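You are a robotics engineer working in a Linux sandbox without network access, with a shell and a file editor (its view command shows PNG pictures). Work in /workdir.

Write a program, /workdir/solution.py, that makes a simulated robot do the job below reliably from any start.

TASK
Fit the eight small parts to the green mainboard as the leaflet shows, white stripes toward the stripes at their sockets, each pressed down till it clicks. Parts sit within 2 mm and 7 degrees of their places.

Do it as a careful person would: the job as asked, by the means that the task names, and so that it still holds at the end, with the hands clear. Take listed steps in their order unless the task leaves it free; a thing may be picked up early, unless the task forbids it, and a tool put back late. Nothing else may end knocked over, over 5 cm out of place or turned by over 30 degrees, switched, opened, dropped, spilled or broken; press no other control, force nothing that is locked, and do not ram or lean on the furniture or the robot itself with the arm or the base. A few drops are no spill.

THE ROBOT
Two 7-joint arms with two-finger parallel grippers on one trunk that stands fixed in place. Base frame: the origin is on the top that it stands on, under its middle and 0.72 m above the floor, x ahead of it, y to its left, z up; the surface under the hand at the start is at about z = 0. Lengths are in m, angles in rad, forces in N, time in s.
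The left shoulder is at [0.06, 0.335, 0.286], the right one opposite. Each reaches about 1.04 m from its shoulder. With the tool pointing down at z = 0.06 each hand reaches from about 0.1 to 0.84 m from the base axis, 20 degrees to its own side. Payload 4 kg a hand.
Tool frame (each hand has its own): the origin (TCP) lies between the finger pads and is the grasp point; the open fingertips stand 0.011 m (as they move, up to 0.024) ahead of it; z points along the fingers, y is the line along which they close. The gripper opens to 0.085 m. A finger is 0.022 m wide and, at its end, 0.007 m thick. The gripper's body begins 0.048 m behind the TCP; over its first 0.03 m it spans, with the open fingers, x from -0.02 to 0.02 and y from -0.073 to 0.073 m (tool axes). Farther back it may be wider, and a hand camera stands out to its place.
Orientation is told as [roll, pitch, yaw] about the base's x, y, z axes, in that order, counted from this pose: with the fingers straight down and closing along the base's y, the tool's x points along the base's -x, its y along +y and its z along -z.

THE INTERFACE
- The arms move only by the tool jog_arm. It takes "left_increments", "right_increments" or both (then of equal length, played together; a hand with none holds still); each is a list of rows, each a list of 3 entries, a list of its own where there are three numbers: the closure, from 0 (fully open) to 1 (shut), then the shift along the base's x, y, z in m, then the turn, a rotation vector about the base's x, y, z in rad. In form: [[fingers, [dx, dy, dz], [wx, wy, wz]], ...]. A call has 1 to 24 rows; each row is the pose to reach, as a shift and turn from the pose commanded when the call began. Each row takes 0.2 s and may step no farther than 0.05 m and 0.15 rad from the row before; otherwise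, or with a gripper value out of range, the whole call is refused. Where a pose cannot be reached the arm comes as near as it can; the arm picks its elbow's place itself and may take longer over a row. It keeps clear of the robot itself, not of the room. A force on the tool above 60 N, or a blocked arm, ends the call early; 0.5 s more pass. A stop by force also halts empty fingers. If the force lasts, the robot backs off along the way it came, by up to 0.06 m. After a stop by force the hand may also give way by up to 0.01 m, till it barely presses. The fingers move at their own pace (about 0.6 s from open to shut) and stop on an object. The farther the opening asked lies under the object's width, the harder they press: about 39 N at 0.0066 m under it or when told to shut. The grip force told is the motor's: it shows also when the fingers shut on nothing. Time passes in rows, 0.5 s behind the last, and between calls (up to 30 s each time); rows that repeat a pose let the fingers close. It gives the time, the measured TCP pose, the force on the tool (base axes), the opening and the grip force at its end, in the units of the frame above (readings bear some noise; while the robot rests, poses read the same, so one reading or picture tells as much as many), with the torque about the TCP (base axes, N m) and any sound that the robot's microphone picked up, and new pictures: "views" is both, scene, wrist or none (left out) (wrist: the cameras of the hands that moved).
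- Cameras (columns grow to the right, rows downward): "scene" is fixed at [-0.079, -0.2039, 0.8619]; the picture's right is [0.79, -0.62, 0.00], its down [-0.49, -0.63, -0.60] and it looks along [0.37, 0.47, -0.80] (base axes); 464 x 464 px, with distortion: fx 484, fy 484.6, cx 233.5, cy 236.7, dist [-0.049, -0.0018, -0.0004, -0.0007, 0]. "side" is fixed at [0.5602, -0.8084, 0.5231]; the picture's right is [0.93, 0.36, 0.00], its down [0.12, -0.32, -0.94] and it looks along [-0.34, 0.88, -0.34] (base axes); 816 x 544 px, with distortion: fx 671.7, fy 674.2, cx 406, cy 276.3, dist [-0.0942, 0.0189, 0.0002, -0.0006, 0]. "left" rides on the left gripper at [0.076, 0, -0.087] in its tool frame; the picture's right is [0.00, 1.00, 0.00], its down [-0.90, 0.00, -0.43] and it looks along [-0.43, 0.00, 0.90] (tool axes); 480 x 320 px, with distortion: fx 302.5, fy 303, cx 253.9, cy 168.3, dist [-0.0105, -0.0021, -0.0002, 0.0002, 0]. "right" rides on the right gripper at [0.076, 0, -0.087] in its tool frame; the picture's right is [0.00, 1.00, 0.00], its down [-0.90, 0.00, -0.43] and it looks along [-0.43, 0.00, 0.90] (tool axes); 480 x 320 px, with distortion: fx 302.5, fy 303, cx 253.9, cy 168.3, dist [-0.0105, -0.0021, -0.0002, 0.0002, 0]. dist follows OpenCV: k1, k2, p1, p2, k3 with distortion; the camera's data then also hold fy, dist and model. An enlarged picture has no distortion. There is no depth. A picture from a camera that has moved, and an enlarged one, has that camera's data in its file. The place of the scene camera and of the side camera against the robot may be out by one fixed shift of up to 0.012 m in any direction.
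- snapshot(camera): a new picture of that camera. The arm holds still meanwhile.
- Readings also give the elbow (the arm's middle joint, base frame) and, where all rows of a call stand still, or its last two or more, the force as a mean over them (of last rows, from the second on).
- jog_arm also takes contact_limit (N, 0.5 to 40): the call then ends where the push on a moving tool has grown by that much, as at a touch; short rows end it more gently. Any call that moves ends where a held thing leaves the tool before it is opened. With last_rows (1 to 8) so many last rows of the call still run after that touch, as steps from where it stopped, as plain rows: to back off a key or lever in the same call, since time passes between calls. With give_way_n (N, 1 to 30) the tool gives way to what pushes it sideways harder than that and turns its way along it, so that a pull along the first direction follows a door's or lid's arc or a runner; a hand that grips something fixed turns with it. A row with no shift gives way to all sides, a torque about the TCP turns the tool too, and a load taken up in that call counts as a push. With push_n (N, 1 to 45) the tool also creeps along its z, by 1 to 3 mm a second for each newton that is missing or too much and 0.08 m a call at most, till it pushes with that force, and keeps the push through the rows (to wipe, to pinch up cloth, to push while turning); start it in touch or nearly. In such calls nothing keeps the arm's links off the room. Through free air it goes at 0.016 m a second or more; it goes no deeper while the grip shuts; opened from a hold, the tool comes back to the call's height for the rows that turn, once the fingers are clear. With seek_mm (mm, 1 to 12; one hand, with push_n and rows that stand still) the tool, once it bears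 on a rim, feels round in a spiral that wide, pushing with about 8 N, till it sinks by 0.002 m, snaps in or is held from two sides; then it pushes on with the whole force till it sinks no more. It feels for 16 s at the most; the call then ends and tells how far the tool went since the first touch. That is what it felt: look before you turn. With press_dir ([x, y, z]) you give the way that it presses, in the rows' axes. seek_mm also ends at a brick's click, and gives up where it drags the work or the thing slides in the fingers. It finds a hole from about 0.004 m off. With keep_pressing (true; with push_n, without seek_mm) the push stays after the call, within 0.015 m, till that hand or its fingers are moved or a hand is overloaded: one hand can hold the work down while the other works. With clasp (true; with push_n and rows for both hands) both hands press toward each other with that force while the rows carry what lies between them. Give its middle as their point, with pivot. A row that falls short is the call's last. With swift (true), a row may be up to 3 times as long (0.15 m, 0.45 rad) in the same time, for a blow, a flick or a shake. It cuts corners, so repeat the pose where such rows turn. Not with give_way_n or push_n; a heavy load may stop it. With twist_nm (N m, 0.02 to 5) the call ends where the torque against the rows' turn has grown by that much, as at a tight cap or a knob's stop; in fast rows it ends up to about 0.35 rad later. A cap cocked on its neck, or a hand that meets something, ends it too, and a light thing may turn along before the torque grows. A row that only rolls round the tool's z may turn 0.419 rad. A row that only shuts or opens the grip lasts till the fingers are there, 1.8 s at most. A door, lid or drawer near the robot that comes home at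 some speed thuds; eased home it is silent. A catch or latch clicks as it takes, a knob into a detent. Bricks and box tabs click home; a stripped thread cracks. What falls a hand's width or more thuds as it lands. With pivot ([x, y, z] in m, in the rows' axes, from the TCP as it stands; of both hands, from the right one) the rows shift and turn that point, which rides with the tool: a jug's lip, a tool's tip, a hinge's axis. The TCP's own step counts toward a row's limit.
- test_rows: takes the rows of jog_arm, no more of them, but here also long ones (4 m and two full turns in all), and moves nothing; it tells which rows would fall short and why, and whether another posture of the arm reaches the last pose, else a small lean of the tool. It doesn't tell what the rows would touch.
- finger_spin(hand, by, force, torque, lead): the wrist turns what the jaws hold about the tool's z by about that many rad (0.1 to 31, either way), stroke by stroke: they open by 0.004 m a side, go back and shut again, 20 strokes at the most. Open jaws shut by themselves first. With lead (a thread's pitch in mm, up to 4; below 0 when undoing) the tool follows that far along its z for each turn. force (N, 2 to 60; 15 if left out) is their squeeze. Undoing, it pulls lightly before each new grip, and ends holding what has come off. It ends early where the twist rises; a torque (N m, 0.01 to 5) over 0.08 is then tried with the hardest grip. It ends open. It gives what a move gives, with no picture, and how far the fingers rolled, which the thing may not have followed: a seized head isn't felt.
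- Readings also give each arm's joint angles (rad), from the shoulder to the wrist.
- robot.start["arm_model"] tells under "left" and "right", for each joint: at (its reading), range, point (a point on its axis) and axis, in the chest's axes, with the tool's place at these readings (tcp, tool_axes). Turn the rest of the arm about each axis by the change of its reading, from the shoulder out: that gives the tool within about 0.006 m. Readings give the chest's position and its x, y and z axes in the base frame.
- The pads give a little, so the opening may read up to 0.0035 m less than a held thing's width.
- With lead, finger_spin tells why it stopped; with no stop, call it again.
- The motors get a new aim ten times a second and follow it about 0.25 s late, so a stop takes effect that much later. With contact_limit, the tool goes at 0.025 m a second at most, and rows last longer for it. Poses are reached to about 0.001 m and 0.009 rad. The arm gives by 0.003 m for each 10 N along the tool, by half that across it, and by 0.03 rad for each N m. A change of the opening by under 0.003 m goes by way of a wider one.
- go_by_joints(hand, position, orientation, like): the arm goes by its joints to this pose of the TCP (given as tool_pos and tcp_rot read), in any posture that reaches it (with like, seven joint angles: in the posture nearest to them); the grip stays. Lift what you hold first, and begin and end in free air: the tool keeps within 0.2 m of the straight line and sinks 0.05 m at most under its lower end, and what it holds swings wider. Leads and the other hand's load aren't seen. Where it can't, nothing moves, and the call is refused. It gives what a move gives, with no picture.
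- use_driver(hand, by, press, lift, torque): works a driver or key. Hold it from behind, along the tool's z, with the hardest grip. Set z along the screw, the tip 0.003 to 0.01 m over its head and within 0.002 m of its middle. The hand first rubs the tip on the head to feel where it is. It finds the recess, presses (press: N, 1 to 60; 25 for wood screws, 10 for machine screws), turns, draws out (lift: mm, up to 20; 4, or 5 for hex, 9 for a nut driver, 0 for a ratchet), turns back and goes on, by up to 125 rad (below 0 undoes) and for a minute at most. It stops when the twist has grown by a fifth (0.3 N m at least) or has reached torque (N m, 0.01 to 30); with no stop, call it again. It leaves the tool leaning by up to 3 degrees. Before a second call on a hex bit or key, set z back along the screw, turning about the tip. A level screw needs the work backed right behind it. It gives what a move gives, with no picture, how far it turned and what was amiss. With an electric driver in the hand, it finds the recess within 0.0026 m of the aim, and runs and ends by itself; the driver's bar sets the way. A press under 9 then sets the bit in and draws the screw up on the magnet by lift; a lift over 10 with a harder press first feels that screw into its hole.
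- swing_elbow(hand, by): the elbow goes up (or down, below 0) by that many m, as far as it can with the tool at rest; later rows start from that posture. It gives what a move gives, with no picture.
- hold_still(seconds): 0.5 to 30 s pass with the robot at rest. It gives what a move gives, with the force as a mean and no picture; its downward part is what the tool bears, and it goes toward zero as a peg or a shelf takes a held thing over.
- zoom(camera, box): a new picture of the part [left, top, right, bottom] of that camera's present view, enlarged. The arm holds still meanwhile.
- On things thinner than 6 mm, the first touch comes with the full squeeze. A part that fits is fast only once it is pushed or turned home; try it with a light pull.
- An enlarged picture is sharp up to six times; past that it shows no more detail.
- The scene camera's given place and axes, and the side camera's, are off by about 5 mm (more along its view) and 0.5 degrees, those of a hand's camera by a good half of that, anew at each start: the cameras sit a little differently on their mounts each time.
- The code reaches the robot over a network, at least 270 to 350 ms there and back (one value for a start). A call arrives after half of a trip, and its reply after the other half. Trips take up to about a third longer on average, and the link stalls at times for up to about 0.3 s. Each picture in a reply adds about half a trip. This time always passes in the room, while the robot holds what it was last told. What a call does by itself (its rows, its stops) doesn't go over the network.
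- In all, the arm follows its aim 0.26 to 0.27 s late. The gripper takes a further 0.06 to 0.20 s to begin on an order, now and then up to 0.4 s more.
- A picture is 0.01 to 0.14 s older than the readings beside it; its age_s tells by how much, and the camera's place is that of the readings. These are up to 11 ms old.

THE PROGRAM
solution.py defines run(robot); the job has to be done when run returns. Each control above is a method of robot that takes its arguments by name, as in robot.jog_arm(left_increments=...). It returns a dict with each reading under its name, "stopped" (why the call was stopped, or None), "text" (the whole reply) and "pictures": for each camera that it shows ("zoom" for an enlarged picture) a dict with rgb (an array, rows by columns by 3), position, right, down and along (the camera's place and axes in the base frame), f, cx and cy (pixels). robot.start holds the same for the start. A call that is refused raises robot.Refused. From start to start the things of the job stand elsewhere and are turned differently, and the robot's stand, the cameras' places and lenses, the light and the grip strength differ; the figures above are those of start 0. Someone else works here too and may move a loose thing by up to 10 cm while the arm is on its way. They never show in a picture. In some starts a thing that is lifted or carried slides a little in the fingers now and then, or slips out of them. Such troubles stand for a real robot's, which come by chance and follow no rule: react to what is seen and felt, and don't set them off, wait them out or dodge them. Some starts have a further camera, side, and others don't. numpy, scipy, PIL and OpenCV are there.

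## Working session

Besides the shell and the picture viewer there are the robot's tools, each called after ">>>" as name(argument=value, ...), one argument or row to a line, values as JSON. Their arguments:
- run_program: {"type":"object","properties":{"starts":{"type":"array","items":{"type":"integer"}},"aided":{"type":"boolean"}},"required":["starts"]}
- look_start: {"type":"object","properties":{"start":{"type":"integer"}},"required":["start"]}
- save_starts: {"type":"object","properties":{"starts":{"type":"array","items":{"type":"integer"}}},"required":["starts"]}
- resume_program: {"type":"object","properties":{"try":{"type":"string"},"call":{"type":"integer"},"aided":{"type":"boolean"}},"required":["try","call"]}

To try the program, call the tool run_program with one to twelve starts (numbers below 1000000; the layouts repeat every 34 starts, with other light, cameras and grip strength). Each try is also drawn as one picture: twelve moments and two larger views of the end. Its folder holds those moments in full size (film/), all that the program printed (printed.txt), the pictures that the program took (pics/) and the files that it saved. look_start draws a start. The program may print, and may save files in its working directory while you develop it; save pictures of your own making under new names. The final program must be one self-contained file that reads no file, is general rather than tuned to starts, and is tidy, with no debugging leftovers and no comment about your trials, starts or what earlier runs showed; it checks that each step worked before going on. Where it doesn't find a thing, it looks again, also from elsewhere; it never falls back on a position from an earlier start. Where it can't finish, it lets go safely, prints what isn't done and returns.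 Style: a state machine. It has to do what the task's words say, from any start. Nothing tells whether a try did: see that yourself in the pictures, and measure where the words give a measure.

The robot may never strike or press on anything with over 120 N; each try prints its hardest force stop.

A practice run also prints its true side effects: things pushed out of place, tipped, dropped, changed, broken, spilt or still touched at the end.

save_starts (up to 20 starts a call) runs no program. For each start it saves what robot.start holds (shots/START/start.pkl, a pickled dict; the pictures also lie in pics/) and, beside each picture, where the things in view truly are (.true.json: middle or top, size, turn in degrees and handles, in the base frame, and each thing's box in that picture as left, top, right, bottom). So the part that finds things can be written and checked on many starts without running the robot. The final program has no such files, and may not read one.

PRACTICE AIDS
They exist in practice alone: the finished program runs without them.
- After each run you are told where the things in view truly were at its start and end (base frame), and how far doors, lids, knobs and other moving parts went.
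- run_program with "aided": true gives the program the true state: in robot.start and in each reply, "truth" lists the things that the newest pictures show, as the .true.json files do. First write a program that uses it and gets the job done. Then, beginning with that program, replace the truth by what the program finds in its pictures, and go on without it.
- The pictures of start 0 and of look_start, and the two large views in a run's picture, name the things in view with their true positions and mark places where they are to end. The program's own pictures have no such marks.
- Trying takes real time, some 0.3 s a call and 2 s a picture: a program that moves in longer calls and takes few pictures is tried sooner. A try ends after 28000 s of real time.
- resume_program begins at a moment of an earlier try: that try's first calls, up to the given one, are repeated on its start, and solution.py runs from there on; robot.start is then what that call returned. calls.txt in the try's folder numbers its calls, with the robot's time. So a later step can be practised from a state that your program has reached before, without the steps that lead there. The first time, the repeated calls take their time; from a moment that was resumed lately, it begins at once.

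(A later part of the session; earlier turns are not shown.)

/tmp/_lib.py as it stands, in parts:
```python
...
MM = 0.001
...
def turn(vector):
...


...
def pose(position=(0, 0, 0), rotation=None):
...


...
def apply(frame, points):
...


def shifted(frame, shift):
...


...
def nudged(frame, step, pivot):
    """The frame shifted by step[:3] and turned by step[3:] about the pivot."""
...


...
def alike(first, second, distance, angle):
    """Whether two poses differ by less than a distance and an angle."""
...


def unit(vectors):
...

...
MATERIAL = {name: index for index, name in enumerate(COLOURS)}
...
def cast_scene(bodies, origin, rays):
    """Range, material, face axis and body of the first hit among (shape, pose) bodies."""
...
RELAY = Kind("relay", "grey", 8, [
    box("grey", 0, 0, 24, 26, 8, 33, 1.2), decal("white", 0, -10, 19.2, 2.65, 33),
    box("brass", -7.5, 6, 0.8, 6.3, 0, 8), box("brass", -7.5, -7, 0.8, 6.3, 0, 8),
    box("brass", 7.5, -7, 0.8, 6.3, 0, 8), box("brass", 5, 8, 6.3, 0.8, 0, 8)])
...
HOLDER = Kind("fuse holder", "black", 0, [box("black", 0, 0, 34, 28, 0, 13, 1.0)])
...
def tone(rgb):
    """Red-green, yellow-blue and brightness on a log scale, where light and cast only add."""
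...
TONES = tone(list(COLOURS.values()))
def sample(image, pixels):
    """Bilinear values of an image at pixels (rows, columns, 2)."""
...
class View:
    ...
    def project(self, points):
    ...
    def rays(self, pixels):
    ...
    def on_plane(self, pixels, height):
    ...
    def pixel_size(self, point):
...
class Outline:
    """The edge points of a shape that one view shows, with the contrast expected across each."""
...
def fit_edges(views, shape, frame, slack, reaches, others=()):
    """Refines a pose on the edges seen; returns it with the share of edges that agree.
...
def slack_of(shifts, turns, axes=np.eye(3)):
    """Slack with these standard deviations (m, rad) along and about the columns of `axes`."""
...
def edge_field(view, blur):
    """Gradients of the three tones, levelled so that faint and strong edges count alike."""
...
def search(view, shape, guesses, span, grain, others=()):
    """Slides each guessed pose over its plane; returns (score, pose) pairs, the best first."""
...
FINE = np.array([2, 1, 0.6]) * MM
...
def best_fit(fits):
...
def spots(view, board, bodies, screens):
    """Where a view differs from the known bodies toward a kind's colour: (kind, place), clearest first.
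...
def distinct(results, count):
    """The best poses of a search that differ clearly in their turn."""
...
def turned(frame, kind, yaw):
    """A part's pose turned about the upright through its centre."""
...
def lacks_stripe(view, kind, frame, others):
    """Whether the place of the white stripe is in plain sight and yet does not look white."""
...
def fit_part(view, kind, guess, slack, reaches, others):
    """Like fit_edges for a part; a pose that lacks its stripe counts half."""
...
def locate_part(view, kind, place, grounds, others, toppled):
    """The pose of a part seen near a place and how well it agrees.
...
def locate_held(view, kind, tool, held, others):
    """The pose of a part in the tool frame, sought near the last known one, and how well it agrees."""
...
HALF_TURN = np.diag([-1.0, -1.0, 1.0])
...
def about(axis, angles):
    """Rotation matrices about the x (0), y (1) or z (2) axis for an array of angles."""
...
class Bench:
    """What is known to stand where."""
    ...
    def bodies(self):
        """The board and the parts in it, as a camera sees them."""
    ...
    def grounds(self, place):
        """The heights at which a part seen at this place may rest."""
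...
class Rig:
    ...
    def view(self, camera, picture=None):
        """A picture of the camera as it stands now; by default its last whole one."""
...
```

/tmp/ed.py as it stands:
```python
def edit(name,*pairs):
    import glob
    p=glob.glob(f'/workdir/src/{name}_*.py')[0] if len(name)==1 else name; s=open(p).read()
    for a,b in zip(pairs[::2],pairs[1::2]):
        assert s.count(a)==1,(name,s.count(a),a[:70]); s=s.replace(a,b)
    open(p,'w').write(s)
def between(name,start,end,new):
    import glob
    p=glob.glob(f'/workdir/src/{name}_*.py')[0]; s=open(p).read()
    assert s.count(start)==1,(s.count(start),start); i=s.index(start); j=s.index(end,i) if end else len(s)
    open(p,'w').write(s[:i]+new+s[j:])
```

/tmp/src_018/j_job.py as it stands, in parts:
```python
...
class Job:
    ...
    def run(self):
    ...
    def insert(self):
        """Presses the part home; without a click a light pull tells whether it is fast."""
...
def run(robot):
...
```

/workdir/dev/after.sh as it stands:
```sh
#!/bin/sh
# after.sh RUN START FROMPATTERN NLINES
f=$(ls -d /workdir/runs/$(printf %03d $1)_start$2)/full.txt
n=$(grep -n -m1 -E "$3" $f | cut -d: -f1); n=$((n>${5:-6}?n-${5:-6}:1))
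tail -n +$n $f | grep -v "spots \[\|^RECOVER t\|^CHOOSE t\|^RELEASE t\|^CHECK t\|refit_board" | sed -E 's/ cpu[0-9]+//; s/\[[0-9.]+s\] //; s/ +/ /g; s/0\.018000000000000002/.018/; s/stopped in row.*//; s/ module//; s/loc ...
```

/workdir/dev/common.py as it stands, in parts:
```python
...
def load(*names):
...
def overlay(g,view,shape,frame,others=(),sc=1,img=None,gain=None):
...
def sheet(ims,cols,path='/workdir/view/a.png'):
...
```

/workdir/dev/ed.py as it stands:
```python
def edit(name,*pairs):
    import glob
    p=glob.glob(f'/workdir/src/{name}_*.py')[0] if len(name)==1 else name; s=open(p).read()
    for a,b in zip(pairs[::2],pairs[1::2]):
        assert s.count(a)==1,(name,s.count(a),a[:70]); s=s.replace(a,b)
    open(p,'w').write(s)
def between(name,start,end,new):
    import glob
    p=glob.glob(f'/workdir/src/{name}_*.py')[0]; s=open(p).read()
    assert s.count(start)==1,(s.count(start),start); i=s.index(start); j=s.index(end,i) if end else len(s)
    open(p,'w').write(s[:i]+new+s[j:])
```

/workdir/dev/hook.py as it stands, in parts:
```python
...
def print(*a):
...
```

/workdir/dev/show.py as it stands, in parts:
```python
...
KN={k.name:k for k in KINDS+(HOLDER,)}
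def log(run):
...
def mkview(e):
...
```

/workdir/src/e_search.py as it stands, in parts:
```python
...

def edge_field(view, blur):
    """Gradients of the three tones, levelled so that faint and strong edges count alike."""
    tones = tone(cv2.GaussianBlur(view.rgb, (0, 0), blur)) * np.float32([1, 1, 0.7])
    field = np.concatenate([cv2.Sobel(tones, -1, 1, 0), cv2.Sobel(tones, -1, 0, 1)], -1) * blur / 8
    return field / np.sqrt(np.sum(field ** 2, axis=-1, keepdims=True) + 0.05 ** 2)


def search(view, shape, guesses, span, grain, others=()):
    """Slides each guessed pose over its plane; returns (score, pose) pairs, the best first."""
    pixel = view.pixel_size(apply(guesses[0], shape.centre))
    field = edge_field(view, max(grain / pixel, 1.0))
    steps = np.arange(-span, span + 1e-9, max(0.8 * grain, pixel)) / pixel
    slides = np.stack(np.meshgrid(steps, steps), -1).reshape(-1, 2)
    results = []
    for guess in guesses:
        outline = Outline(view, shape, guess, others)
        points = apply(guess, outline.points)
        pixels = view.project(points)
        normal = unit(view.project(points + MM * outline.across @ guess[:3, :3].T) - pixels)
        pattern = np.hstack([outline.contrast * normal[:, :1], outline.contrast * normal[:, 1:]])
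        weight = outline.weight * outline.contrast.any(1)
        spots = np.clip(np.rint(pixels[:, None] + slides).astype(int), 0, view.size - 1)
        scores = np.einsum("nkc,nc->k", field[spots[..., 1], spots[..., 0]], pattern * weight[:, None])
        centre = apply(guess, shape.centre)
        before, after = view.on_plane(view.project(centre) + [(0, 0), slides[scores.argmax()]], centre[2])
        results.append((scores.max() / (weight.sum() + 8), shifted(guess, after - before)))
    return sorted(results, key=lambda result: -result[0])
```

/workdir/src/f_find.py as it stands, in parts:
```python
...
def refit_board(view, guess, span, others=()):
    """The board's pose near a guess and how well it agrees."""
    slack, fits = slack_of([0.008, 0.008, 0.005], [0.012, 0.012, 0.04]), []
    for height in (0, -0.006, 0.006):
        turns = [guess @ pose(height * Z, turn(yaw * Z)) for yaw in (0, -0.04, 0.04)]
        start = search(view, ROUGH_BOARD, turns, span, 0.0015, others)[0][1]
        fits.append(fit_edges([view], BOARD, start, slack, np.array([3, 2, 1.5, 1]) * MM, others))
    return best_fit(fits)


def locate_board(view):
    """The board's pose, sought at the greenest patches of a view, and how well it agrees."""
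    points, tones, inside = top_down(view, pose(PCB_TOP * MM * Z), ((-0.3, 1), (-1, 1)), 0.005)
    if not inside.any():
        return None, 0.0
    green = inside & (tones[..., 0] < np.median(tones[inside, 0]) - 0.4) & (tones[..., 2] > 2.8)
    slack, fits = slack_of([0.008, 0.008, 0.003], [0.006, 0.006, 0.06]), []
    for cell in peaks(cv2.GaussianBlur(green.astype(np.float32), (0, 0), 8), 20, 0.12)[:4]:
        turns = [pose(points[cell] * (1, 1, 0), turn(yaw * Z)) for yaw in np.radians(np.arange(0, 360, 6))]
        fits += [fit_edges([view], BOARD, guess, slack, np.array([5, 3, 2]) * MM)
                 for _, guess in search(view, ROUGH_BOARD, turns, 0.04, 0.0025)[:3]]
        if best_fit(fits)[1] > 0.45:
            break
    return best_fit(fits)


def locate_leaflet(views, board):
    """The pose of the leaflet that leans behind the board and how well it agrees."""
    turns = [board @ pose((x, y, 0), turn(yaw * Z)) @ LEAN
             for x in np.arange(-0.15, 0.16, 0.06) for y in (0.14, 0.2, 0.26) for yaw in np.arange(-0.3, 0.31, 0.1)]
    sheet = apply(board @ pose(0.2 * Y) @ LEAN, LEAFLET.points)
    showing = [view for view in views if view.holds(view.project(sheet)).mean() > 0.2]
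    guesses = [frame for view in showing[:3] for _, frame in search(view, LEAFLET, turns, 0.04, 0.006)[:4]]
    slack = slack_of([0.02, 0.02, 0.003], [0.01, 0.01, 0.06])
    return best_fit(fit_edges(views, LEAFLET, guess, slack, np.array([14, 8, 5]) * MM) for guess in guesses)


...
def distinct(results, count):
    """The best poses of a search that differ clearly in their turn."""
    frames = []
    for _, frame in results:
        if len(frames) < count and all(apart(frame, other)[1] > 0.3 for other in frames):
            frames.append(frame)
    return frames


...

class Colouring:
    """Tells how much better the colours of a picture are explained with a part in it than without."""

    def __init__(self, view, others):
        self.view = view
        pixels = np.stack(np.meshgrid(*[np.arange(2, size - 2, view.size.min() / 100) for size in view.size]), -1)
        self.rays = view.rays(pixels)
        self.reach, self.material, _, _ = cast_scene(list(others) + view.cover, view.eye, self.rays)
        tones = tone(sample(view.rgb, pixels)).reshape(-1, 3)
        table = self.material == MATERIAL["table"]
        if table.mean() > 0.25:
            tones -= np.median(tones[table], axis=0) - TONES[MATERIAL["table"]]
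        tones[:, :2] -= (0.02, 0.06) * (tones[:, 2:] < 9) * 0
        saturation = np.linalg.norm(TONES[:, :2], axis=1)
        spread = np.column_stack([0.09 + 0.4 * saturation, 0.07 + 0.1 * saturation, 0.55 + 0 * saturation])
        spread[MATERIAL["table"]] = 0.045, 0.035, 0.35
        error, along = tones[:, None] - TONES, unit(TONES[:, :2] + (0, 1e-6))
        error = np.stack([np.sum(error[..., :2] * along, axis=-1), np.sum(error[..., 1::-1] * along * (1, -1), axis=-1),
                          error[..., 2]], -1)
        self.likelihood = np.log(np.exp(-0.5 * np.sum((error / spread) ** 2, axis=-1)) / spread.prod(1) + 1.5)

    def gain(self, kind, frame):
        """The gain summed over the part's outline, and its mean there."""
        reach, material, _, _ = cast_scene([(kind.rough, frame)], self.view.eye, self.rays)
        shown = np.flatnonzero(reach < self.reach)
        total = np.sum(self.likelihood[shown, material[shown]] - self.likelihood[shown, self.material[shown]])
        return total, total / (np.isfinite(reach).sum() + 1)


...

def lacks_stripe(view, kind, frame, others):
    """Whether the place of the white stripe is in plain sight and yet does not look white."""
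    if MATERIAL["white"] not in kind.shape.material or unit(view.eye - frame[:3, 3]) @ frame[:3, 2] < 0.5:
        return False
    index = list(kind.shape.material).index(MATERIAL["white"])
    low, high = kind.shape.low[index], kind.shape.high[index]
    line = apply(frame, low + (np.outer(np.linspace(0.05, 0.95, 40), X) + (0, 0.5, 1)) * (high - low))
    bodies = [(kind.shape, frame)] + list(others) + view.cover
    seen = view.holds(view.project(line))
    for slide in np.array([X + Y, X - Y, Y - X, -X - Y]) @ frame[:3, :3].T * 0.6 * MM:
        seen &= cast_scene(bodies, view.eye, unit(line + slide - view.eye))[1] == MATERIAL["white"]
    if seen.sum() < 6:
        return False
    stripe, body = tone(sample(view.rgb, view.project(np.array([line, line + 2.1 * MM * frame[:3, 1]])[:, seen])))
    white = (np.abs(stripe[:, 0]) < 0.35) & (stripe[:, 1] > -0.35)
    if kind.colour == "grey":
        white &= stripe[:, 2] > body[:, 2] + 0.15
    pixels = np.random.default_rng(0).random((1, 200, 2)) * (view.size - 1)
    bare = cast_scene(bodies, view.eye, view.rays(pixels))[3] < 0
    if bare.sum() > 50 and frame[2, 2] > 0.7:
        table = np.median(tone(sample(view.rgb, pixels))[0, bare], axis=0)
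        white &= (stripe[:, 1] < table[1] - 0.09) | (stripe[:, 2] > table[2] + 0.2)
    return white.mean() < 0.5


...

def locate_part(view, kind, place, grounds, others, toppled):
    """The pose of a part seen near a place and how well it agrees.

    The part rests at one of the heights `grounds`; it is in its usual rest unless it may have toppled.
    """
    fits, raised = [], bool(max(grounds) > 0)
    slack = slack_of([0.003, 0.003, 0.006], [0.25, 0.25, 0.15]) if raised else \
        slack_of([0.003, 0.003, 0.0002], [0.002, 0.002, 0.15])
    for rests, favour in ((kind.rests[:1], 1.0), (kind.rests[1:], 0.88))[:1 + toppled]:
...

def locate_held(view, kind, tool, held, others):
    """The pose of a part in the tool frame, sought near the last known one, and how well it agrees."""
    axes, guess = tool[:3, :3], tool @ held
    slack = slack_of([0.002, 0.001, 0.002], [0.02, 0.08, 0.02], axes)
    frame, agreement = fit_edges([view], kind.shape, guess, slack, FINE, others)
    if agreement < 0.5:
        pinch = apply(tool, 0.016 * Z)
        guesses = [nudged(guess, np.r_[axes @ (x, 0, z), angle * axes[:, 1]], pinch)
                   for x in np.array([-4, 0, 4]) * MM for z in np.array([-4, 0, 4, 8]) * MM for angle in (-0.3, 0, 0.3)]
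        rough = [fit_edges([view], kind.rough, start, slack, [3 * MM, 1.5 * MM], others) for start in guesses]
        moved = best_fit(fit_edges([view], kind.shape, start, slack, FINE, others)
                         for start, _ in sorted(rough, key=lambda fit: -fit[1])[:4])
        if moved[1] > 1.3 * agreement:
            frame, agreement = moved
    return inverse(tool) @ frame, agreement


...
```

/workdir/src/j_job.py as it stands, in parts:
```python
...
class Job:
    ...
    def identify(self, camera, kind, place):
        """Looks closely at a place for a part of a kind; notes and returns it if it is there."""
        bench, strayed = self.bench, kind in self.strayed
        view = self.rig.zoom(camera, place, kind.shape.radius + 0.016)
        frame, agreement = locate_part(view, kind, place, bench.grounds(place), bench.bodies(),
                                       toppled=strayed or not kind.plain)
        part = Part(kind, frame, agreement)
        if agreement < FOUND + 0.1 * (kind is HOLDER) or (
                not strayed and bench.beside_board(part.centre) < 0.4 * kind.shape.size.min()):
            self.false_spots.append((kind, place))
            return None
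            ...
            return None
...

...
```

```bash
cd /workdir; export OMP_NUM_THREADS=1 OPENBLAS_NUM_THREADS=1; python3 - <<'E'
import sys; sys.path.insert(0,'dev')
from ed import *
between('f','class Colouring:','def lacks_stripe(','''def colour_likelihoods(tones):
    """The log likelihood (pixel, material) of tones. Light changes a colour's strength more than its hue."""
    strength, hue = np.linalg.norm(TONES[:, :2], axis=1), unit(TONES[:, :2] + 1e-6)
    spread = np.column_stack([0.09 + 0.4 * strength, 0.07 + 0.1 * strength, np.full(len(TONES), 0.55)])
    spread[MATERIAL["table"]] = 0.045, 0.035, 0.35
    first, second, shade = np.moveaxis(tones[:, None] - TONES, -1, 0)
    error = np.stack([first * hue[:, 0] + second * hue[:, 1], second * hue[:, 0] - first * hue[:, 1], shade], -1)
    return np.log(np.exp(-0.5 * np.sum((error / spread) ** 2, axis=-1)) / spread.prod(1) + 1.5)


class Colouring:
    """Tells how much better the colours of a picture are explained with a part in it than without."""

    def __init__(self, view, others):
        pixels = np.stack(np.meshgrid(*[np.arange(2, size - 2, view.size.min() / 100) for size in view.size]), -1)
        self.eye, self.rays = view.eye, view.rays(pixels)
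        self.reach, self.material, _, _ = cast_scene(list(others) + view.cover, self.eye, self.rays)
        tones, table = tone(sample(view.rgb, pixels)).reshape(-1, 3), self.material == MATERIAL["table"]
        if table.mean() > 0.25:
            tones -= np.median(tones[table], axis=0) - TONES[MATERIAL["table"]]
        self.likelihood = colour_likelihoods(tones)

    def gain(self, kind, frame):
        """The gain in likelihood over the part's outline: its sum and its mean."""
        reach, material, _, _ = cast_scene([(kind.shape, frame)], self.eye, self.rays)
        shown = np.flatnonzero(reach < self.reach + 0.004)
        total = np.sum(self.likelihood[shown, material[shown]] - self.likelihood[shown, self.material[shown]])
        return total, total / (np.isfinite(reach).sum() + 1)

    def ranked(self, kind, fits):
        """(pose, score) pairs in the order of their scores and their gains together, the best first."""
        gains = np.array([self.gain(kind, frame)[0] for frame, _ in fits])
        merits = [score * math.exp(1.5 * (gain - gains.max()) / (np.abs(gains).max() + 30))
                  for (_, score), gain in zip(fits, gains)]
        return [fits[index] for index in np.argsort(merits)[::-1]]


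def has_colour(view, kind, frame):
    """Whether the picture shows the kind's hue where the part would be."""
    wanted = TONES[MATERIAL[kind.colour], :2]
    main = kind.shape.material == MATERIAL[kind.colour]
    shares = np.random.default_rng(0).random((100, main.sum(), 3))
    points = apply(frame, kind.shape.low[main] + shares * (kind.shape.high - kind.shape.low)[main])
    hues = tone(sample(view.rgb, view.project(points))).reshape(-1, 3)[:, :2]
    if kind.plain:
        usual = np.median(hues, axis=0)
        return np.linalg.norm(usual) < 0.4 and np.mean(np.linalg.norm(hues - usual, axis=1) < 0.17) > 0.55
    return np.mean((unit(hues) @ unit(wanted) > 0.85) & (hues @ wanted > 0.3 * wanted @ wanted)) > 0.3


''')
between('f','def locate_part(','def locate_held(','''def locate_part(view, kind, place, grounds, others, strayed):
    """The pose of a part seen near a place and how well it agrees.

    The part rests at one of the heights `grounds`; unless it has strayed, its usual rest is tried first.
    """
    fits, raised, colouring = [], bool(max(grounds) > 0), Colouring(view, others)
    slack = slack_of([0.003, 0.003, 0.006], [0.25, 0.25, 0.15]) if raised else \\
        slack_of([0.003, 0.003, 0.0002], [0.002, 0.002, 0.15])
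    for rests, favour in ((kind.rests[:1], 1.0), (kind.rests[1:], 0.97 if strayed else 0.88)):
        guesses = []
        for rest, ground in itertools.product(rests, grounds):
            foot = view.on_plane(view.project(place), ground + apply(rest, kind.shape.centre)[2])[0] * (1, 1, 0)
            guesses += [pose(foot + ground * Z, turn(yaw * Z)) @ rest for yaw in np.radians(np.arange(0, 360, 12))]
        frames = distinct(colouring.ranked(kind, search(view, kind.rough, guesses, 0.014, 0.001)), 3 + len(rests))
        for frame in frames + [turned(frames[0], kind, math.pi)]:
            if has_colour(view, kind, frame):
                turns = [turned(frame, kind, yaw) for yaw in (0, -0.07, 0.07)]
                frame = search(view, kind.rough, turns, 0.004, 0.0005)[0][0]
                frame, agreement = fit_part(view, kind, frame, slack, np.r_[[3 * MM] * raised, FINE], others)
                fits.append((frame, favour * agreement))
        if not strayed and (kind.plain or not fits or best_fit(fits)[1] > 0.42):
            break
    if not fits:
        return None, 0.0
    if raised:
        frame = colouring.ranked(kind, fits)[0][0]
        centre = apply(frame, kind.shape.centre)
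        for axis in about(2, np.radians(np.arange(0, 360, 45))) @ X:
            leaning = nudged(frame, np.r_[0.003 * unit(view.eye - centre), 0.3 * axis], centre)
            leaning, agreement = fit_part(view, kind, leaning, slack, np.r_[3 * MM, FINE], others)
            fits.append((leaning, 0.9 * agreement))
    frame, agreement = colouring.ranked(kind, fits)[0]
    return frame, agreement * (1 if colouring.gain(kind, frame)[1] > 0.1 + 0.7 * raised * kind.plain else 0.6)


''')
edit('e','returns (score, pose) pairs','returns (pose, score) pairs',
 '''        results.append((scores.max() / (weight.sum() + 8), shifted(guess, after - before)))
    return sorted(results, key=lambda result: -result[0])''','''        results.append((shifted(guess, after - before), scores.max() / (weight.sum() + 8)))
    return sorted(results, key=lambda result: -result[1])''')
edit('f','span, 0.0015, others)[0][1]','span, 0.0015, others)[0][0]','for _, guess in search(','for guess, _ in search(','for _, frame in search(','for frame, _ in search(','    for _, frame in results:','    for frame, _ in results:')
edit('j','''bench.grounds(place), bench.bodies(),
                                       toppled=strayed or not kind.plain)''','''bench.grounds(place), bench.bodies(), strayed)''')
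E
cat > dev/ds3.py <<'E'
from show import *
D=pickle.load(open('/tmp/ds.pkl','rb')); part=int(sys.argv[1]); out={}
sel=[]
for i,e in enumerate(D):
    k=KN[e['kind']]
    if k is HOLDER: continue
    usual=e['fit'] is not None and abs(e['fit'][2,:3]@k.rests[0][2,:3])>0.98 and e['a']>0.4
    if e['id'].startswith('16.55') and i%5: continue
    if usual and i%9: continue
    if e['a']<0.3 and not e['id'].startswith('18') and i%4: continue
    sel.append(e)
del D
for e in sel[part::2]:
    B=Bench(); B.board=e['board']; B.seated=e['seated']; v=mkview(e); k=KN[e['kind']]; t=time.time()
    F,a=locate_part(v,k,e['place'],e['grounds'],B.bodies(),True)
    out[e['id']]=dict(e,new=F,na=a,t=time.time()-t)
pickle.dump(out,open(f'/tmp/ds3_{part}.pkl','wb'))
E
cat > dev/ds4.py <<'E'
from show import *
R={**pickle.load(open('/tmp/ds3_0.pkl','rb')),**pickle.load(open('/tmp/ds3_1.pkl','rb'))}
if len(sys.argv)>1:
    ims=[]
    for i in sys.argv[1:]:
        e=R[i]; v=mkview(e); k=KN[e['kind']]; im=overlay(g,v,k.shape,e['new']) if e['new'] is not None else e['pic']['rgb'].copy()
        if im.shape[0]>320: s=min(480/im.shape[1],320/im.shape[0]); im=cv2.resize(im,None,fx=s,fy=s,interpolation=cv2.INTER_AREA)
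        im=im[20:300,100:380].copy(); cv2.putText(im,f"{i} {e['na']:.2f}",(4,14),0,.5,(255,255,0),1); ims.append(im)
    sheet(ims,5); sys.exit()
same=0; print(len(R),'time',np.mean([e['t'] for e in R.values()]).round(1)); txt=[]
for i,e in sorted(R.items()):
    k=KN[e['kind']]; o,n=e['a']>=0.3,e['na']>=0.3
    if not o and not n or o and n and (alike(e['fit'],e['new'],0.002,0.1) or k.symmetric and alike(e['fit']@pose(rotation=HALF_TURN),e['new'],0.002,0.1)): same+=1; continue
    txt.append(f"{i} {k.name[:3]} {e['a']:.2f}>{e['na']:.2f}")
print(same,'same;','; '.join(txt))
E
(timeout 560 python3 dev/ds3.py 0 & sleep 8; timeout 560 python3 dev/ds3.py 1; wait); python3 dev/ds4.py
```

```text
Traceback (most recent call last):
  File "/workdir/dev/ds4.py", line 2, in <module>
    R={**pickle.load(open('/tmp/ds3_0.pkl','rb')),**pickle.load(open('/tmp/ds3_1.pkl','rb'))}
                     ~~~~^^^^^^^^^^^^^^^^^^^^^^^
FileNotFoundError: [Errno 2] No such file or directory: '/tmp/ds3_0.pkl'
```

```bash
cd /workdir; export OMP_NUM_THREADS=1 OPENBLAS_NUM_THREADS=1; cat > /tmp/p.py <<'E'
import sys; sys.path.insert(0,'/workdir/dev')
from show import *
import cProfile,pstats
L=log('18.5'); e=L['log'][49]; B=Bench(); B.board=L['board']; v=mkview(e); k=KN[e['kind']]
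cProfile.run("print(locate_part(v,k,e['place'],e['grounds'],B.bodies(),True))",'/tmp/prof')
pstats.Stats('/tmp/prof').sort_stats('cumtime').print_stats(12)
E
python3 /tmp/p.py | cut -c1-130 | tail -25
```

```text
       [-0.383,  0.168, -0.908, -0.312],
       [-0.   , -0.983, -0.182,  0.013],
       [ 0.   ,  0.   ,  0.   ,  1.   ]]), np.float64(0.5059978035946262))
Tue Dec 22 03:20:28 2026    /tmp/prof

         275417 function calls (275395 primitive calls) in 8.432 seconds

   Ordered by: cumulative time
   List reduced from 252 to 12 due to restriction <12>

   ncalls  tottime  percall  cumtime  percall filename:lineno(function)
        1    0.000    0.000    8.432    8.432 {built-in method builtins.exec}
        1    0.000    0.000    8.432    8.432 <string>:1(<module>)
        1    0.007    0.007    8.431    8.431 /tmp/_lib.py:683(locate_part)
       16    3.116    0.195    6.594    0.412 /tmp/_lib.py:458(search)
      264    0.196    0.001    1.633    0.006 /tmp/_lib.py:337(__init__)
     1013    0.311    0.000    1.624    0.002 /tmp/_lib.py:147(cast_scene)
       14    0.000    0.000    1.167    0.083 /tmp/_lib.py:669(fit_part)
       14    0.057    0.004    1.120    0.080 /tmp/_lib.py:409(fit_edges)
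     1830    0.860    0.000    1.090    0.001 /tmp/_lib.py:131(cast)
      306    0.665    0.002    0.665    0.002 {built-in method numpy._core._multiarray_umath.c_einsum}
```

```bash
cd /workdir; export OMP_NUM_THREADS=1 OPENBLAS_NUM_THREADS=1; python3 - <<'E'
import sys; sys.path.insert(0,'dev')
from ed import *
edit('e','''        spots = np.clip(np.rint(pixels[:, None] + slides).astype(int), 0, view.size - 1)
        scores = np.einsum("nkc,nc->k", field[spots[..., 1], spots[..., 0]], pattern * weight[:, None])
''','''        used = weight > 0
        found = sample(field[0], pixels[used, None] + slides), sample(field[1], pixels[used, None] + slides)
        scores = sum((found[axis] @ (pattern[axis] * weight[:, None])[used, :, None]).sum(0)[:, 0] for axis in (0, 1))
''',
'''        pattern = np.hstack([outline.contrast * normal[:, :1], outline.contrast * normal[:, 1:]])
''','''        pattern = outline.contrast * normal.T[..., None]
''')
E
git diff 2>/dev/null | head -1; python3 - <<'E'
import sys; sys.path.insert(0,'/workdir/dev')
from ed import *
between('e','def edge_field','# ----' if False else None,'''def edge_field(view, blur):
    """Gradients (axis, row, column, tone) of the tones, levelled so that faint and strong edges count alike."""
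    tones = tone(cv2.GaussianBlur(view.rgb, (0, 0), blur)) * np.float32([1, 1, 0.7])
    field = np.array([cv2.Sobel(tones, -1, 1, 0), cv2.Sobel(tones, -1, 0, 1)]) * np.float32(blur / 8)
    return field / np.sqrt(np.sum(field ** 2, axis=(0, 3))[..., None] + np.float32(0.05 ** 2))


def search(view, shape, guesses, span, grain, others=()):
    """Slides each guessed pose over its plane; returns (pose, score) pairs, the best first."""
    pixel = view.pixel_size(apply(guesses[0], shape.centre))
    field = edge_field(view, max(grain / pixel, 1.0))
    steps = np.arange(-span, span + 1e-9, max(0.8 * grain, pixel)) / pixel
    slides = np.stack(np.meshgrid(steps, steps), -1).reshape(-1, 2).astype(np.float32)
    results = []
    for guess in guesses:
        outline = Outline(view, shape, guess, others)
        used = outline.contrast.any(1)
        if not used.any():
            results.append((guess, 0.0))
            continue
        points, weight = apply(guess, outline.points[used]), outline.weight[used]
        pixels = view.project(points)
        normal = unit(view.project(points + MM * outline.across[used] @ guess[:3, :3].T) - pixels)
        pattern = np.float32(outline.contrast[used] * (weight * normal.T)[..., None])
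        trials = np.float32(pixels[:, None]) + slides
        scores = sum((sample(field[axis], trials) @ pattern[axis, ..., None]).sum(0)[:, 0] for axis in (0, 1))
        centre = apply(guess, shape.centre)
        before, after = view.on_plane(view.project(centre) + [(0, 0), slides[scores.argmax()]], centre[2])
        results.append((shifted(guess, after - before), float(scores.max() / (weight.sum() + 8))))
    return sorted(results, key=lambda result: -result[1])


''')
E
python3 /tmp/p.py | cut -c1-130 | tail -22 | head -16
```

```text
Tue Dec 22 03:20:58 2026    /tmp/prof

         264297 function calls (264275 primitive calls) in 4.680 seconds

   Ordered by: cumulative time
   List reduced from 251 to 12 due to restriction <12>

   ncalls  tottime  percall  cumtime  percall filename:lineno(function)
        1    0.000    0.000    4.680    4.680 {built-in method builtins.exec}
        1    0.000    0.000    4.680    4.680 <string>:1(<module>)
        1    0.004    0.004    4.679    4.679 /tmp/_lib.py:686(locate_part)
       15    0.518    0.035    3.106    0.207 /tmp/_lib.py:458(search)
      994    0.257    0.000    1.370    0.001 /tmp/_lib.py:147(cast_scene)
      258    0.151    0.001    1.245    0.005 /tmp/_lib.py:337(__init__)
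      297    0.016    0.000    1.171    0.004 {built-in method builtins.sum}
      657    0.125    0.000    1.069    0.002 /tmp/_lib.py:476(<genexpr>)
```

```bash
cd /workdir; export OMP_NUM_THREADS=1 OPENBLAS_NUM_THREADS=1; (timeout 1500 python3 dev/ds3.py 0 & sleep 8; timeout 1500 python3 dev/ds3.py 1; wait); python3 dev/ds4.py
```

```text
Still running in the background as job /tmp/bash_jobs.1000/a275cfe7da09 (pid 7665).
```

```bash
cd /workdir; dev/after.sh 18 8 "t1146" 42 14
```

```text
REFIND t1091.4
 part #129 relay at [277. 57. 18.] [0.0] -> c [278.6 55.6 16.5] 0. ] yaw -45.4 tilt 0.0 a 0.45
 plan_transfer relay right socket 4 cost 0.2 (0, 0, 1) tilt 0/0 tip [ 0. -0.1 11.5] goal [279.9 144.8 19.3] yaw -90.2 tilt 0.1
REACH t1091.4
 part #130 relay at [279. 56. 17.] [0.0] -> c [279.1 56. 16.5] 0. ] yaw -45.3 tilt 0.0 a 0.57
GRASP t1104.6
LIFT t1114.9
 held #132 d [-0.35 -0.31 -0.21] rot [-0.007 0.031 0.008] a 0.58 | c [278.9 54.9 95.1] .6] yaw -45.7 tilt 1.9 prior c [279.3 54.9 94.9]
CARRY t1119.0
ALIGN t1123.3
 held #133 d [ 0.26 0.08 -0.32] rot [0.001 0.001 0.003] a 0.51 | c [281.4 144.7 51. ] .4] yaw -90.3 tilt 0.4 prior c [281.2 144.8 50.7]
INSERT t1128.5
 t1146.2 jog {'push_n': 25, 'seek_mm': 3} err [ 0.6 -0. -8.3] rot 0.035 F [-4.2, -4.5, 9.7] w 0.0238 [0.0, 0.0003, -0.004] 
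 t1149.2 jog {'contact_limit': 5} err [ 0.1 0.1 -12.3] rot 0.014 F [-2.5, -2.0, -0.3] w 0.0238 
ALIGN t1149.2
 t1150.5 jog {'contact_limit': 5} err [ 0.9 0.5 -12.3] rot 0.019 F [-1.8, -3.2, -1.5] w 0.0238 
ALIGN: the hand was stopped on its way to the socket
 t1151.8 jog {'contact_limit': 8} err [ -1.5 -0. -74.3] rot 0.007 F [-1.6, -2.6, 0.9] w 0.0238 
RECOVER: the held part does not come free
 t1153.5 jog {} err [ 1.3 0. -2.6] rot 0.012 F [0.5, -0.1, -0.7] w 0.0275 
SURVEY t1155.8
 part #135 relay at [301. 125. 12.] [.018, 0.026] -> c [286.5 143.5 43.5] 8] yaw -178.2 tilt 169.1 a 0.22
 part #136 relay at [209. 127. 12.] [.018, 0.026] -> c [216.7 144.6 41.5] 25. ] yaw 179.9 tilt 2.6 a 0.14
 part #137 relay at [308. 287. 12.] [.018, 0.026] -> c None a 0.00
 part #138 relay at [307. 239. 12.] [.018, 0.026] -> c None a 0.00
 part #140 relay at [222. 349. 12.] [0.0] -> c [220.2 359.3 13. ] 3. ] yaw 179.5 tilt 90.0 a 0.33
 part #142 relay at [293. 175. 12.] [.018, 0.026] -> c [285. 152.6 43. ] 7.5] yaw -3.2 tilt 105.9 a 0.20
 part #143 relay at [291. 153. 12.] [.018, 0.026] -> c [279.3 128.4 43.3] 26.7] yaw -1.4 tilt 1.5 a 0.22
 part #144 relay at [211. 189. 12.] [.018, 0.026] -> c None a 0.00
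 part #145 relay at [211. 149. 12.] [.018, 0.026] -> c None a 0.00
 part #148 relay at [297. 199. 12.] [.018, 0.026] -> c None a 0.00
 part #149 relay at [205. 227. 12.] [.018, 0.026] -> c None a 0.00
 part #150 relay at [299. 221. 12.] [.018, 0.026] -> c [303.5 219.4 34.1] 17.6] yaw 88.9 tilt 2.9 a 0.34
 plan_transfer None
CHOOSE: no way was found to take the relay
CALIBRATE t1238.3
 calibrate_mount mount [ 3.3 -0.5 -4.9] [ 2.1 -4. 7.9] board [254.9 204.9 -0. ] yaw -90.5 tilt 0.1 scatter [2.2 1.3 1. 1.7]
 leaflet [515. 146. 132.] [447. 150.3 0.2] yaw -93.9 tilt 62.9 a 0.23
SURVEY t1295.9
 part #158 power connector at [333. 226. 12.] [0.0] -> c [335.3 227.6 10.5] -0. ] yaw 129.7 tilt 0.0 a 0.64
 part #159 motor connector at [160. 88. 12.] [0.0] -> c [156.1 85.8 10.5] 0. ] yaw -127.7 tilt 0.0 a 0.66
 part #160 relay at [300. 128. 12.] [.018, 0.026] -> c [298.9 143.8 30. ] 9.3] yaw -79.5 tilt 87.4 a 0.16
```

```bash
cat /tmp/bash_jobs.1000/a275cfe7da09/stdout /tmp/bash_jobs.1000/a275cfe7da09/stderr
```

```text
273 time 4.8
224 same; 16.44:16 rel 0.18>0.35; 16.49:15 rel 0.21>0.36; 16.51:37 dri 0.48>0.46; 16.51:39 dri 0.50>0.46; 16.51:65 dri 0.43>0.56; 16.51:69 dri 0.47>0.54; 16.51:80 rel 0.18>0.36; 16.55:116 dri 0.28>0.59; 16.55:161 dri 0.27>0.59; 16.55:176 dri 0.36>0.36; 16.55:235 dri 0.32>0.59; 17.50:27 fla 0.33>0.20; 18.27:101 dri 0.28>0.46; 18.27:120 fla 0.37>0.28; 18.27:122 dri 0.22>0.48; 18.27:124 dri 0.22>0.41; 18.27:126 dri 0.23>0.31; 18.27:145 dri 0.25>0.47; 18.27:167 dri 0.37>0.48; 18.27:173 rel 0.17>0.32; 18.27:195 fla 0.39>0.28; 18.27:203 dri 0.27>0.44; 18.27:205 dri 0.23>0.38; 18.27:207 dri 0.28>0.32; 18.27:226 dri 0.26>0.48; 18.27:248 dri 0.23>0.44; 18.27:250 dri 0.25>0.43; 18.27:41 fla 0.38>0.29; 18.29:113 fla 0.65>0.64; 18.29:125 fla 0.65>0.69; 18.29:21 rel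 0.40>0.41; 18.32:48 pro 0.47>0.45; 18.32:50 pro 0.47>0.49; 18.5:109 dri 0.32>0.49; 18.5:111 dri 0.30>0.47; 18.5:113 dri 0.16>0.47; 18.5:117 dri 0.15>0.46; 18.5:119 dri 0.32>0.41; 18.5:127 dri 0.21>0.55; 18.5:129 dri 0.21>0.54; 18.5:49 dri 0.24>0.51; 18.5:51 dri 0.24>0.49; 18.5:54 dri 0.14>0.47; 18.8:116 rel 0.36>0.12; 18.8:135 rel 0.22>0.34; 18.8:150 rel 0.34>0.19; 18.8:164 rel 0.32>0.25; 18.8:171 rel 0.20>0.60; 18.8:79 rel 0.41>0.25
```

```bash
cd /workdir; export OMP_NUM_THREADS=1 OPENBLAS_NUM_THREADS=1; python3 dev/ds4.py 16.44:16 16.49:15 16.51:37 16.51:65 16.51:80 16.55:116 16.55:176 18.27:101 18.27:120 18.27:126 18.27:173 18.27:207 18.27:41 18.29:21 18.32:48 18.5:119 18.8:135 18.8:171 18.8:64 18.8:101
```

```text
(no output)
```

View /workdir/view/a.png

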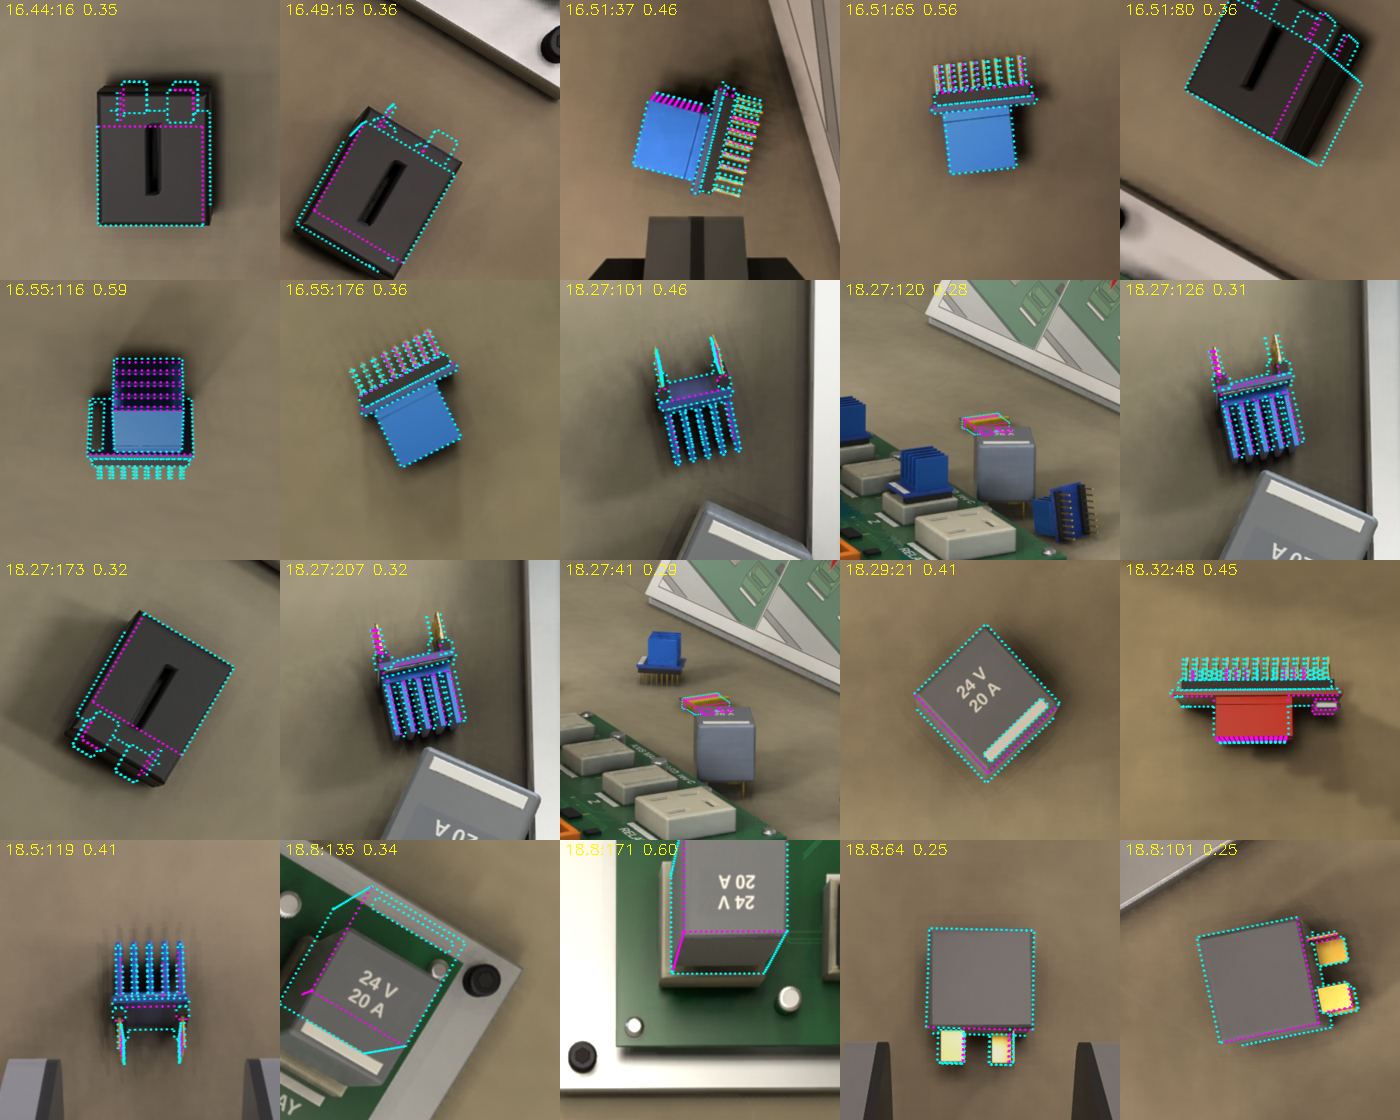

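```bash
cd /workdir; export OMP_NUM_THREADS=1 OPENBLAS_NUM_THREADS=1; cat > /tmp/p.py <<'E'
import sys; sys.path.insert(0,'/workdir/dev')
from show import *
import re
L=log('18.8'); B=Bench(); B.board=L['board']; ims=[]
ids=[int(m[1]) for m in re.finditer(r'#(\d+) relay at .*\[0.0\] -> c.*tilt (8\d|9\d|1\d\d)\.',open('runs/018_start8/full.txt').read())]; print(ids)
for n in [i for i in ids if i<130][:6]:
    e=L['log'][n]; v=mkview(e); k=RELAY; F0=e['fit']; c=apply(F0,k.shape.centre); res=[]
    for j,rest in enumerate(k.rests[1:5]):
        gs=[pose(c*(1,1,0),turn(y*Z))@rest for y in np.radians(np.arange(0,360,6))]
        C=Colouring(v,B.bodies()); r=[]
        for F in distinct(C.ranked(k,search(v,k.rough,gs,0.008,0.0007)),3):
            r.append(fit_edges([v],k.shape,F,slack_of([0.003,0.003,0.0002],[0.002,0.002,0.15]),FINE,B.bodies()))
        F,a=C.ranked(k,r)[0]; res.append((F,a,C.gain(k,F)[0]))
    print(n,[(round(a,2),round(gn)) for F,a,gn in res])
    F=max(res,key=lambda r:r[1])[0]; im=overlay(g,v,k.shape,F,sc=2); p=(v.project(c)*2).astype(int); ims.append(im[max(p[1]-230,0):p[1]+230,p[0]-230:p[0]+230])
sheet(ims,3)
E
python3 /tmp/p.py
```

```text
[59, 60, 64, 66, 85, 96, 97, 101, 124, 125, 140]
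59 [(np.float64(0.2), 4042), (np.float64(0.27), 4113), (np.float64(0.26), 4227), (np.float64(0.21), 3858)]
60 [(np.float64(0.35), 5638), (np.float64(0.28), 4370), (np.float64(0.29), 4383), (np.float64(0.33), 5667)]
64 [(np.float64(0.27), 4344), (np.float64(0.21), 3850), (np.float64(0.18), 4195), (np.float64(0.22), 4440)]
66 [(np.float64(0.27), 5169), (np.float64(0.2), 4731), (np.float64(0.21), 4763), (np.float64(0.19), 4919)]
85 [(np.float64(0.16), -1782), (np.float64(0.06), -1118), (np.float64(0.2), -2003), (np.float64(0.16), -1785)]
96 [(np.float64(0.5), 6032), (np.float64(0.27), 5847), (np.float64(0.3), 5831), (np.float64(0.36), 5925)]
```

View /workdir/view/a.png

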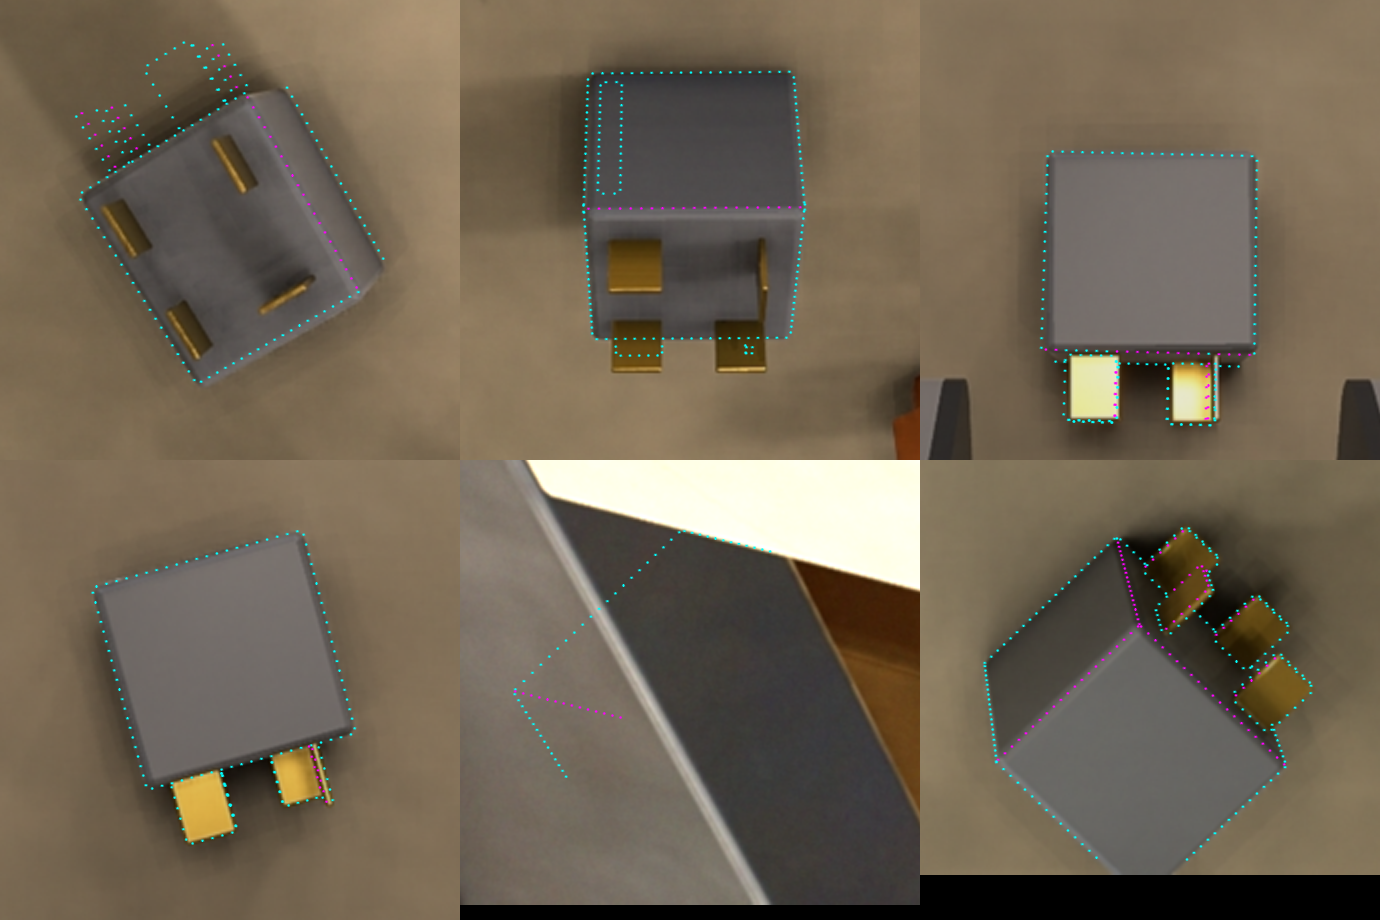

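```bash
cd /workdir; grep -n -E "^[A-Z_]+: " runs/018_start27/full.txt | cut -c1-100 | awk -F: '{print $1": "$2": "$3}' | tr '\n' ';' | cut -c1-1500; echo; dev/after.sh 18 27 "no free route" 16 9; cat dev/rec1.py
```

```text
87: CARRY:  induced drop;109: ALIGN:  the hand was stopped on its way to the socket;205: CARRY:  a move was stopped;218: REACH:  the driver module is no longer where it was;255: REACH:  the driver module is no longer where it was;273: SURVEY:  there is no free route;285: REACH:  the driver module is no longer where it was;304: SURVEY:  there is no free route;364: REACH:  the driver module is no longer where it was;382: SURVEY:  there is no free route;394: REACH:  the driver module is no longer where it was;418: SURVEY:  there is no free route;431: REACH:  the driver module is no longer where it was;444: REACH:  the driver module is no longer where it was;

SURVEY: there is no free route
SURVEY t1107.6
 part #140 driver at [293. 336. 12.] [0.0] -> c [294.8 331.3 10.6] 2.7] yaw 12.4 tilt 100.5 a 0.59
 plan_transfer driver left socket None cost 11.1 (0, 60, 1) tilt 40/41 tip [ 0. -7.5 6.5] goal [153.1 180.9 3. ] yaw -0.6 tilt 18.6
REACH t1143.0
 part #141 driver at [295. 331. 11.] [0.0] -> c None a 0.00
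 part #143 power connector at [246. 88. 11.] [0.0] -> c [243.2 88.7 10.5] 0. ] yaw -135.6 tilt 0.0 a 0.62
REACH: the driver is no longer where it was
SURVEY t1163.6
 part #145 driver at [293. 336. 12.] [0.0] -> c [295.7 332.9 11.6] 1] yaw -169.4 tilt 180.0 a 0.25
 part #148 driver at [170. 295. 12.] [.018, 0.026] -> c None a 0.00
SURVEY: there is no free route
CALIBRATE t1246.3
 calibrate_mount mount [0.4 0. 0.4] [-0.5 -1. -0. ] board [205. 355. -0.] yaw -90.2 tilt 0.1 scatter [0.7 0.5 1.2 0.7]
 leaflet [474. 450. 134.] [404.5 448.5 3. ] yaw -88.0 tilt 62.3 a 0.33
SURVEY t1327.1
from rec0 import *
def mk(i,k,s,xy,yaw,up,keep=None):
    B=world(i); S=start(i); Q={h:np.array(S[h+'_joint angles']) for h in HANDS}
    for h in HANDS: B.parking[h]=parking_posture(h,B.standing_blocks(),B.board,Q[h]); Q[h]=B.parking[h]
    B.seated=set(range(s)); B.loose=[p for p in B.loose if p.kind is HOLDER or KINDS.index(p.kind)>KINDS.index(k)]
    rest=max(k.rests,key=lambda r:r[2,:3]@up); F=pose((*xy,0))@rest
    F=turned(F,k,np.radians(yaw)-math.atan2(F[1,0],F[0,0])); P=Part(k,F); B.loose.append(P); return B,Q,P,s
def settle(k,F):
    rest=max(k.rests,key=lambda r:r[2,:3]@F[2,:3]); c=apply(F,k.shape.centre)
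    R=Rotation.align_vectors([Z],[F[:3,:3]@rest[2,:3]])[0].as_matrix()@F[:3,:3]
    p=c-R@k.shape.centre; p[2]=-(k.shape.corners@R[2]).min(); return pose(p,R)
def solve(B,Q,P,s,out=''):
    t=time.time(); ok=False
    for n in range(7):
        m=plan_transfer(B,[P],[s],{h:(Q[h],0) for h in HANDS},[])
        if m is None: break
        ti=lambda F:round(np.degrees(np.arccos(-(F@m.grip.tool)[2,2])))
        out+=f" {m.hand[0]}{'~' if not m.grip.width else 'F' if m.socket is not None else 'S'+str(stages_left(P.kind,m.goal))}[{ti(P.frame)}/{ti(m.goal)}]={m.cost:.0f}"
        if m.socket is not None: ok=True; break
        P.frame=settle(P.kind,m.goal)
    print('ok  ' if ok else 'FAIL',out,f'{time.time()-t:.0f}s',flush=True); return m
if __name__=='__main__':
  if len(sys.argv)>1:
    for seed in range(int(sys.argv[1]),int(sys.argv[2])):
        i,B,Q,P,s,mode=case(seed); solve(B,Q,P,s,f'{seed} L{i} {mode} {P.kind.name[:3]} {(P.centre[:2]*1000).round()} up{P.frame[2,:3].round(1)}')
  else:
    solve(*mk(21,DRIVER,2,(.243,-.130),99,(0,.92,-.4)),'55a')
    solve(*mk(21,DRIVER,2,(.2427,-.1468),26,(1,0,0)),'55b')
    solve(*mk(13,MOTOR,6,(.409,.083),135,(0,1,0)),'47a')
    solve(*mk(13,MOTOR,6,(.409,.083),135,(0,-1,0)),'47b')
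    solve(*mk(25,FUSE,5,(.151,.347),156,(0,1,0)),'59')
    i,B,Q,P,s,mode=case(1036); solve(B,Q,P,s,'1036')
```

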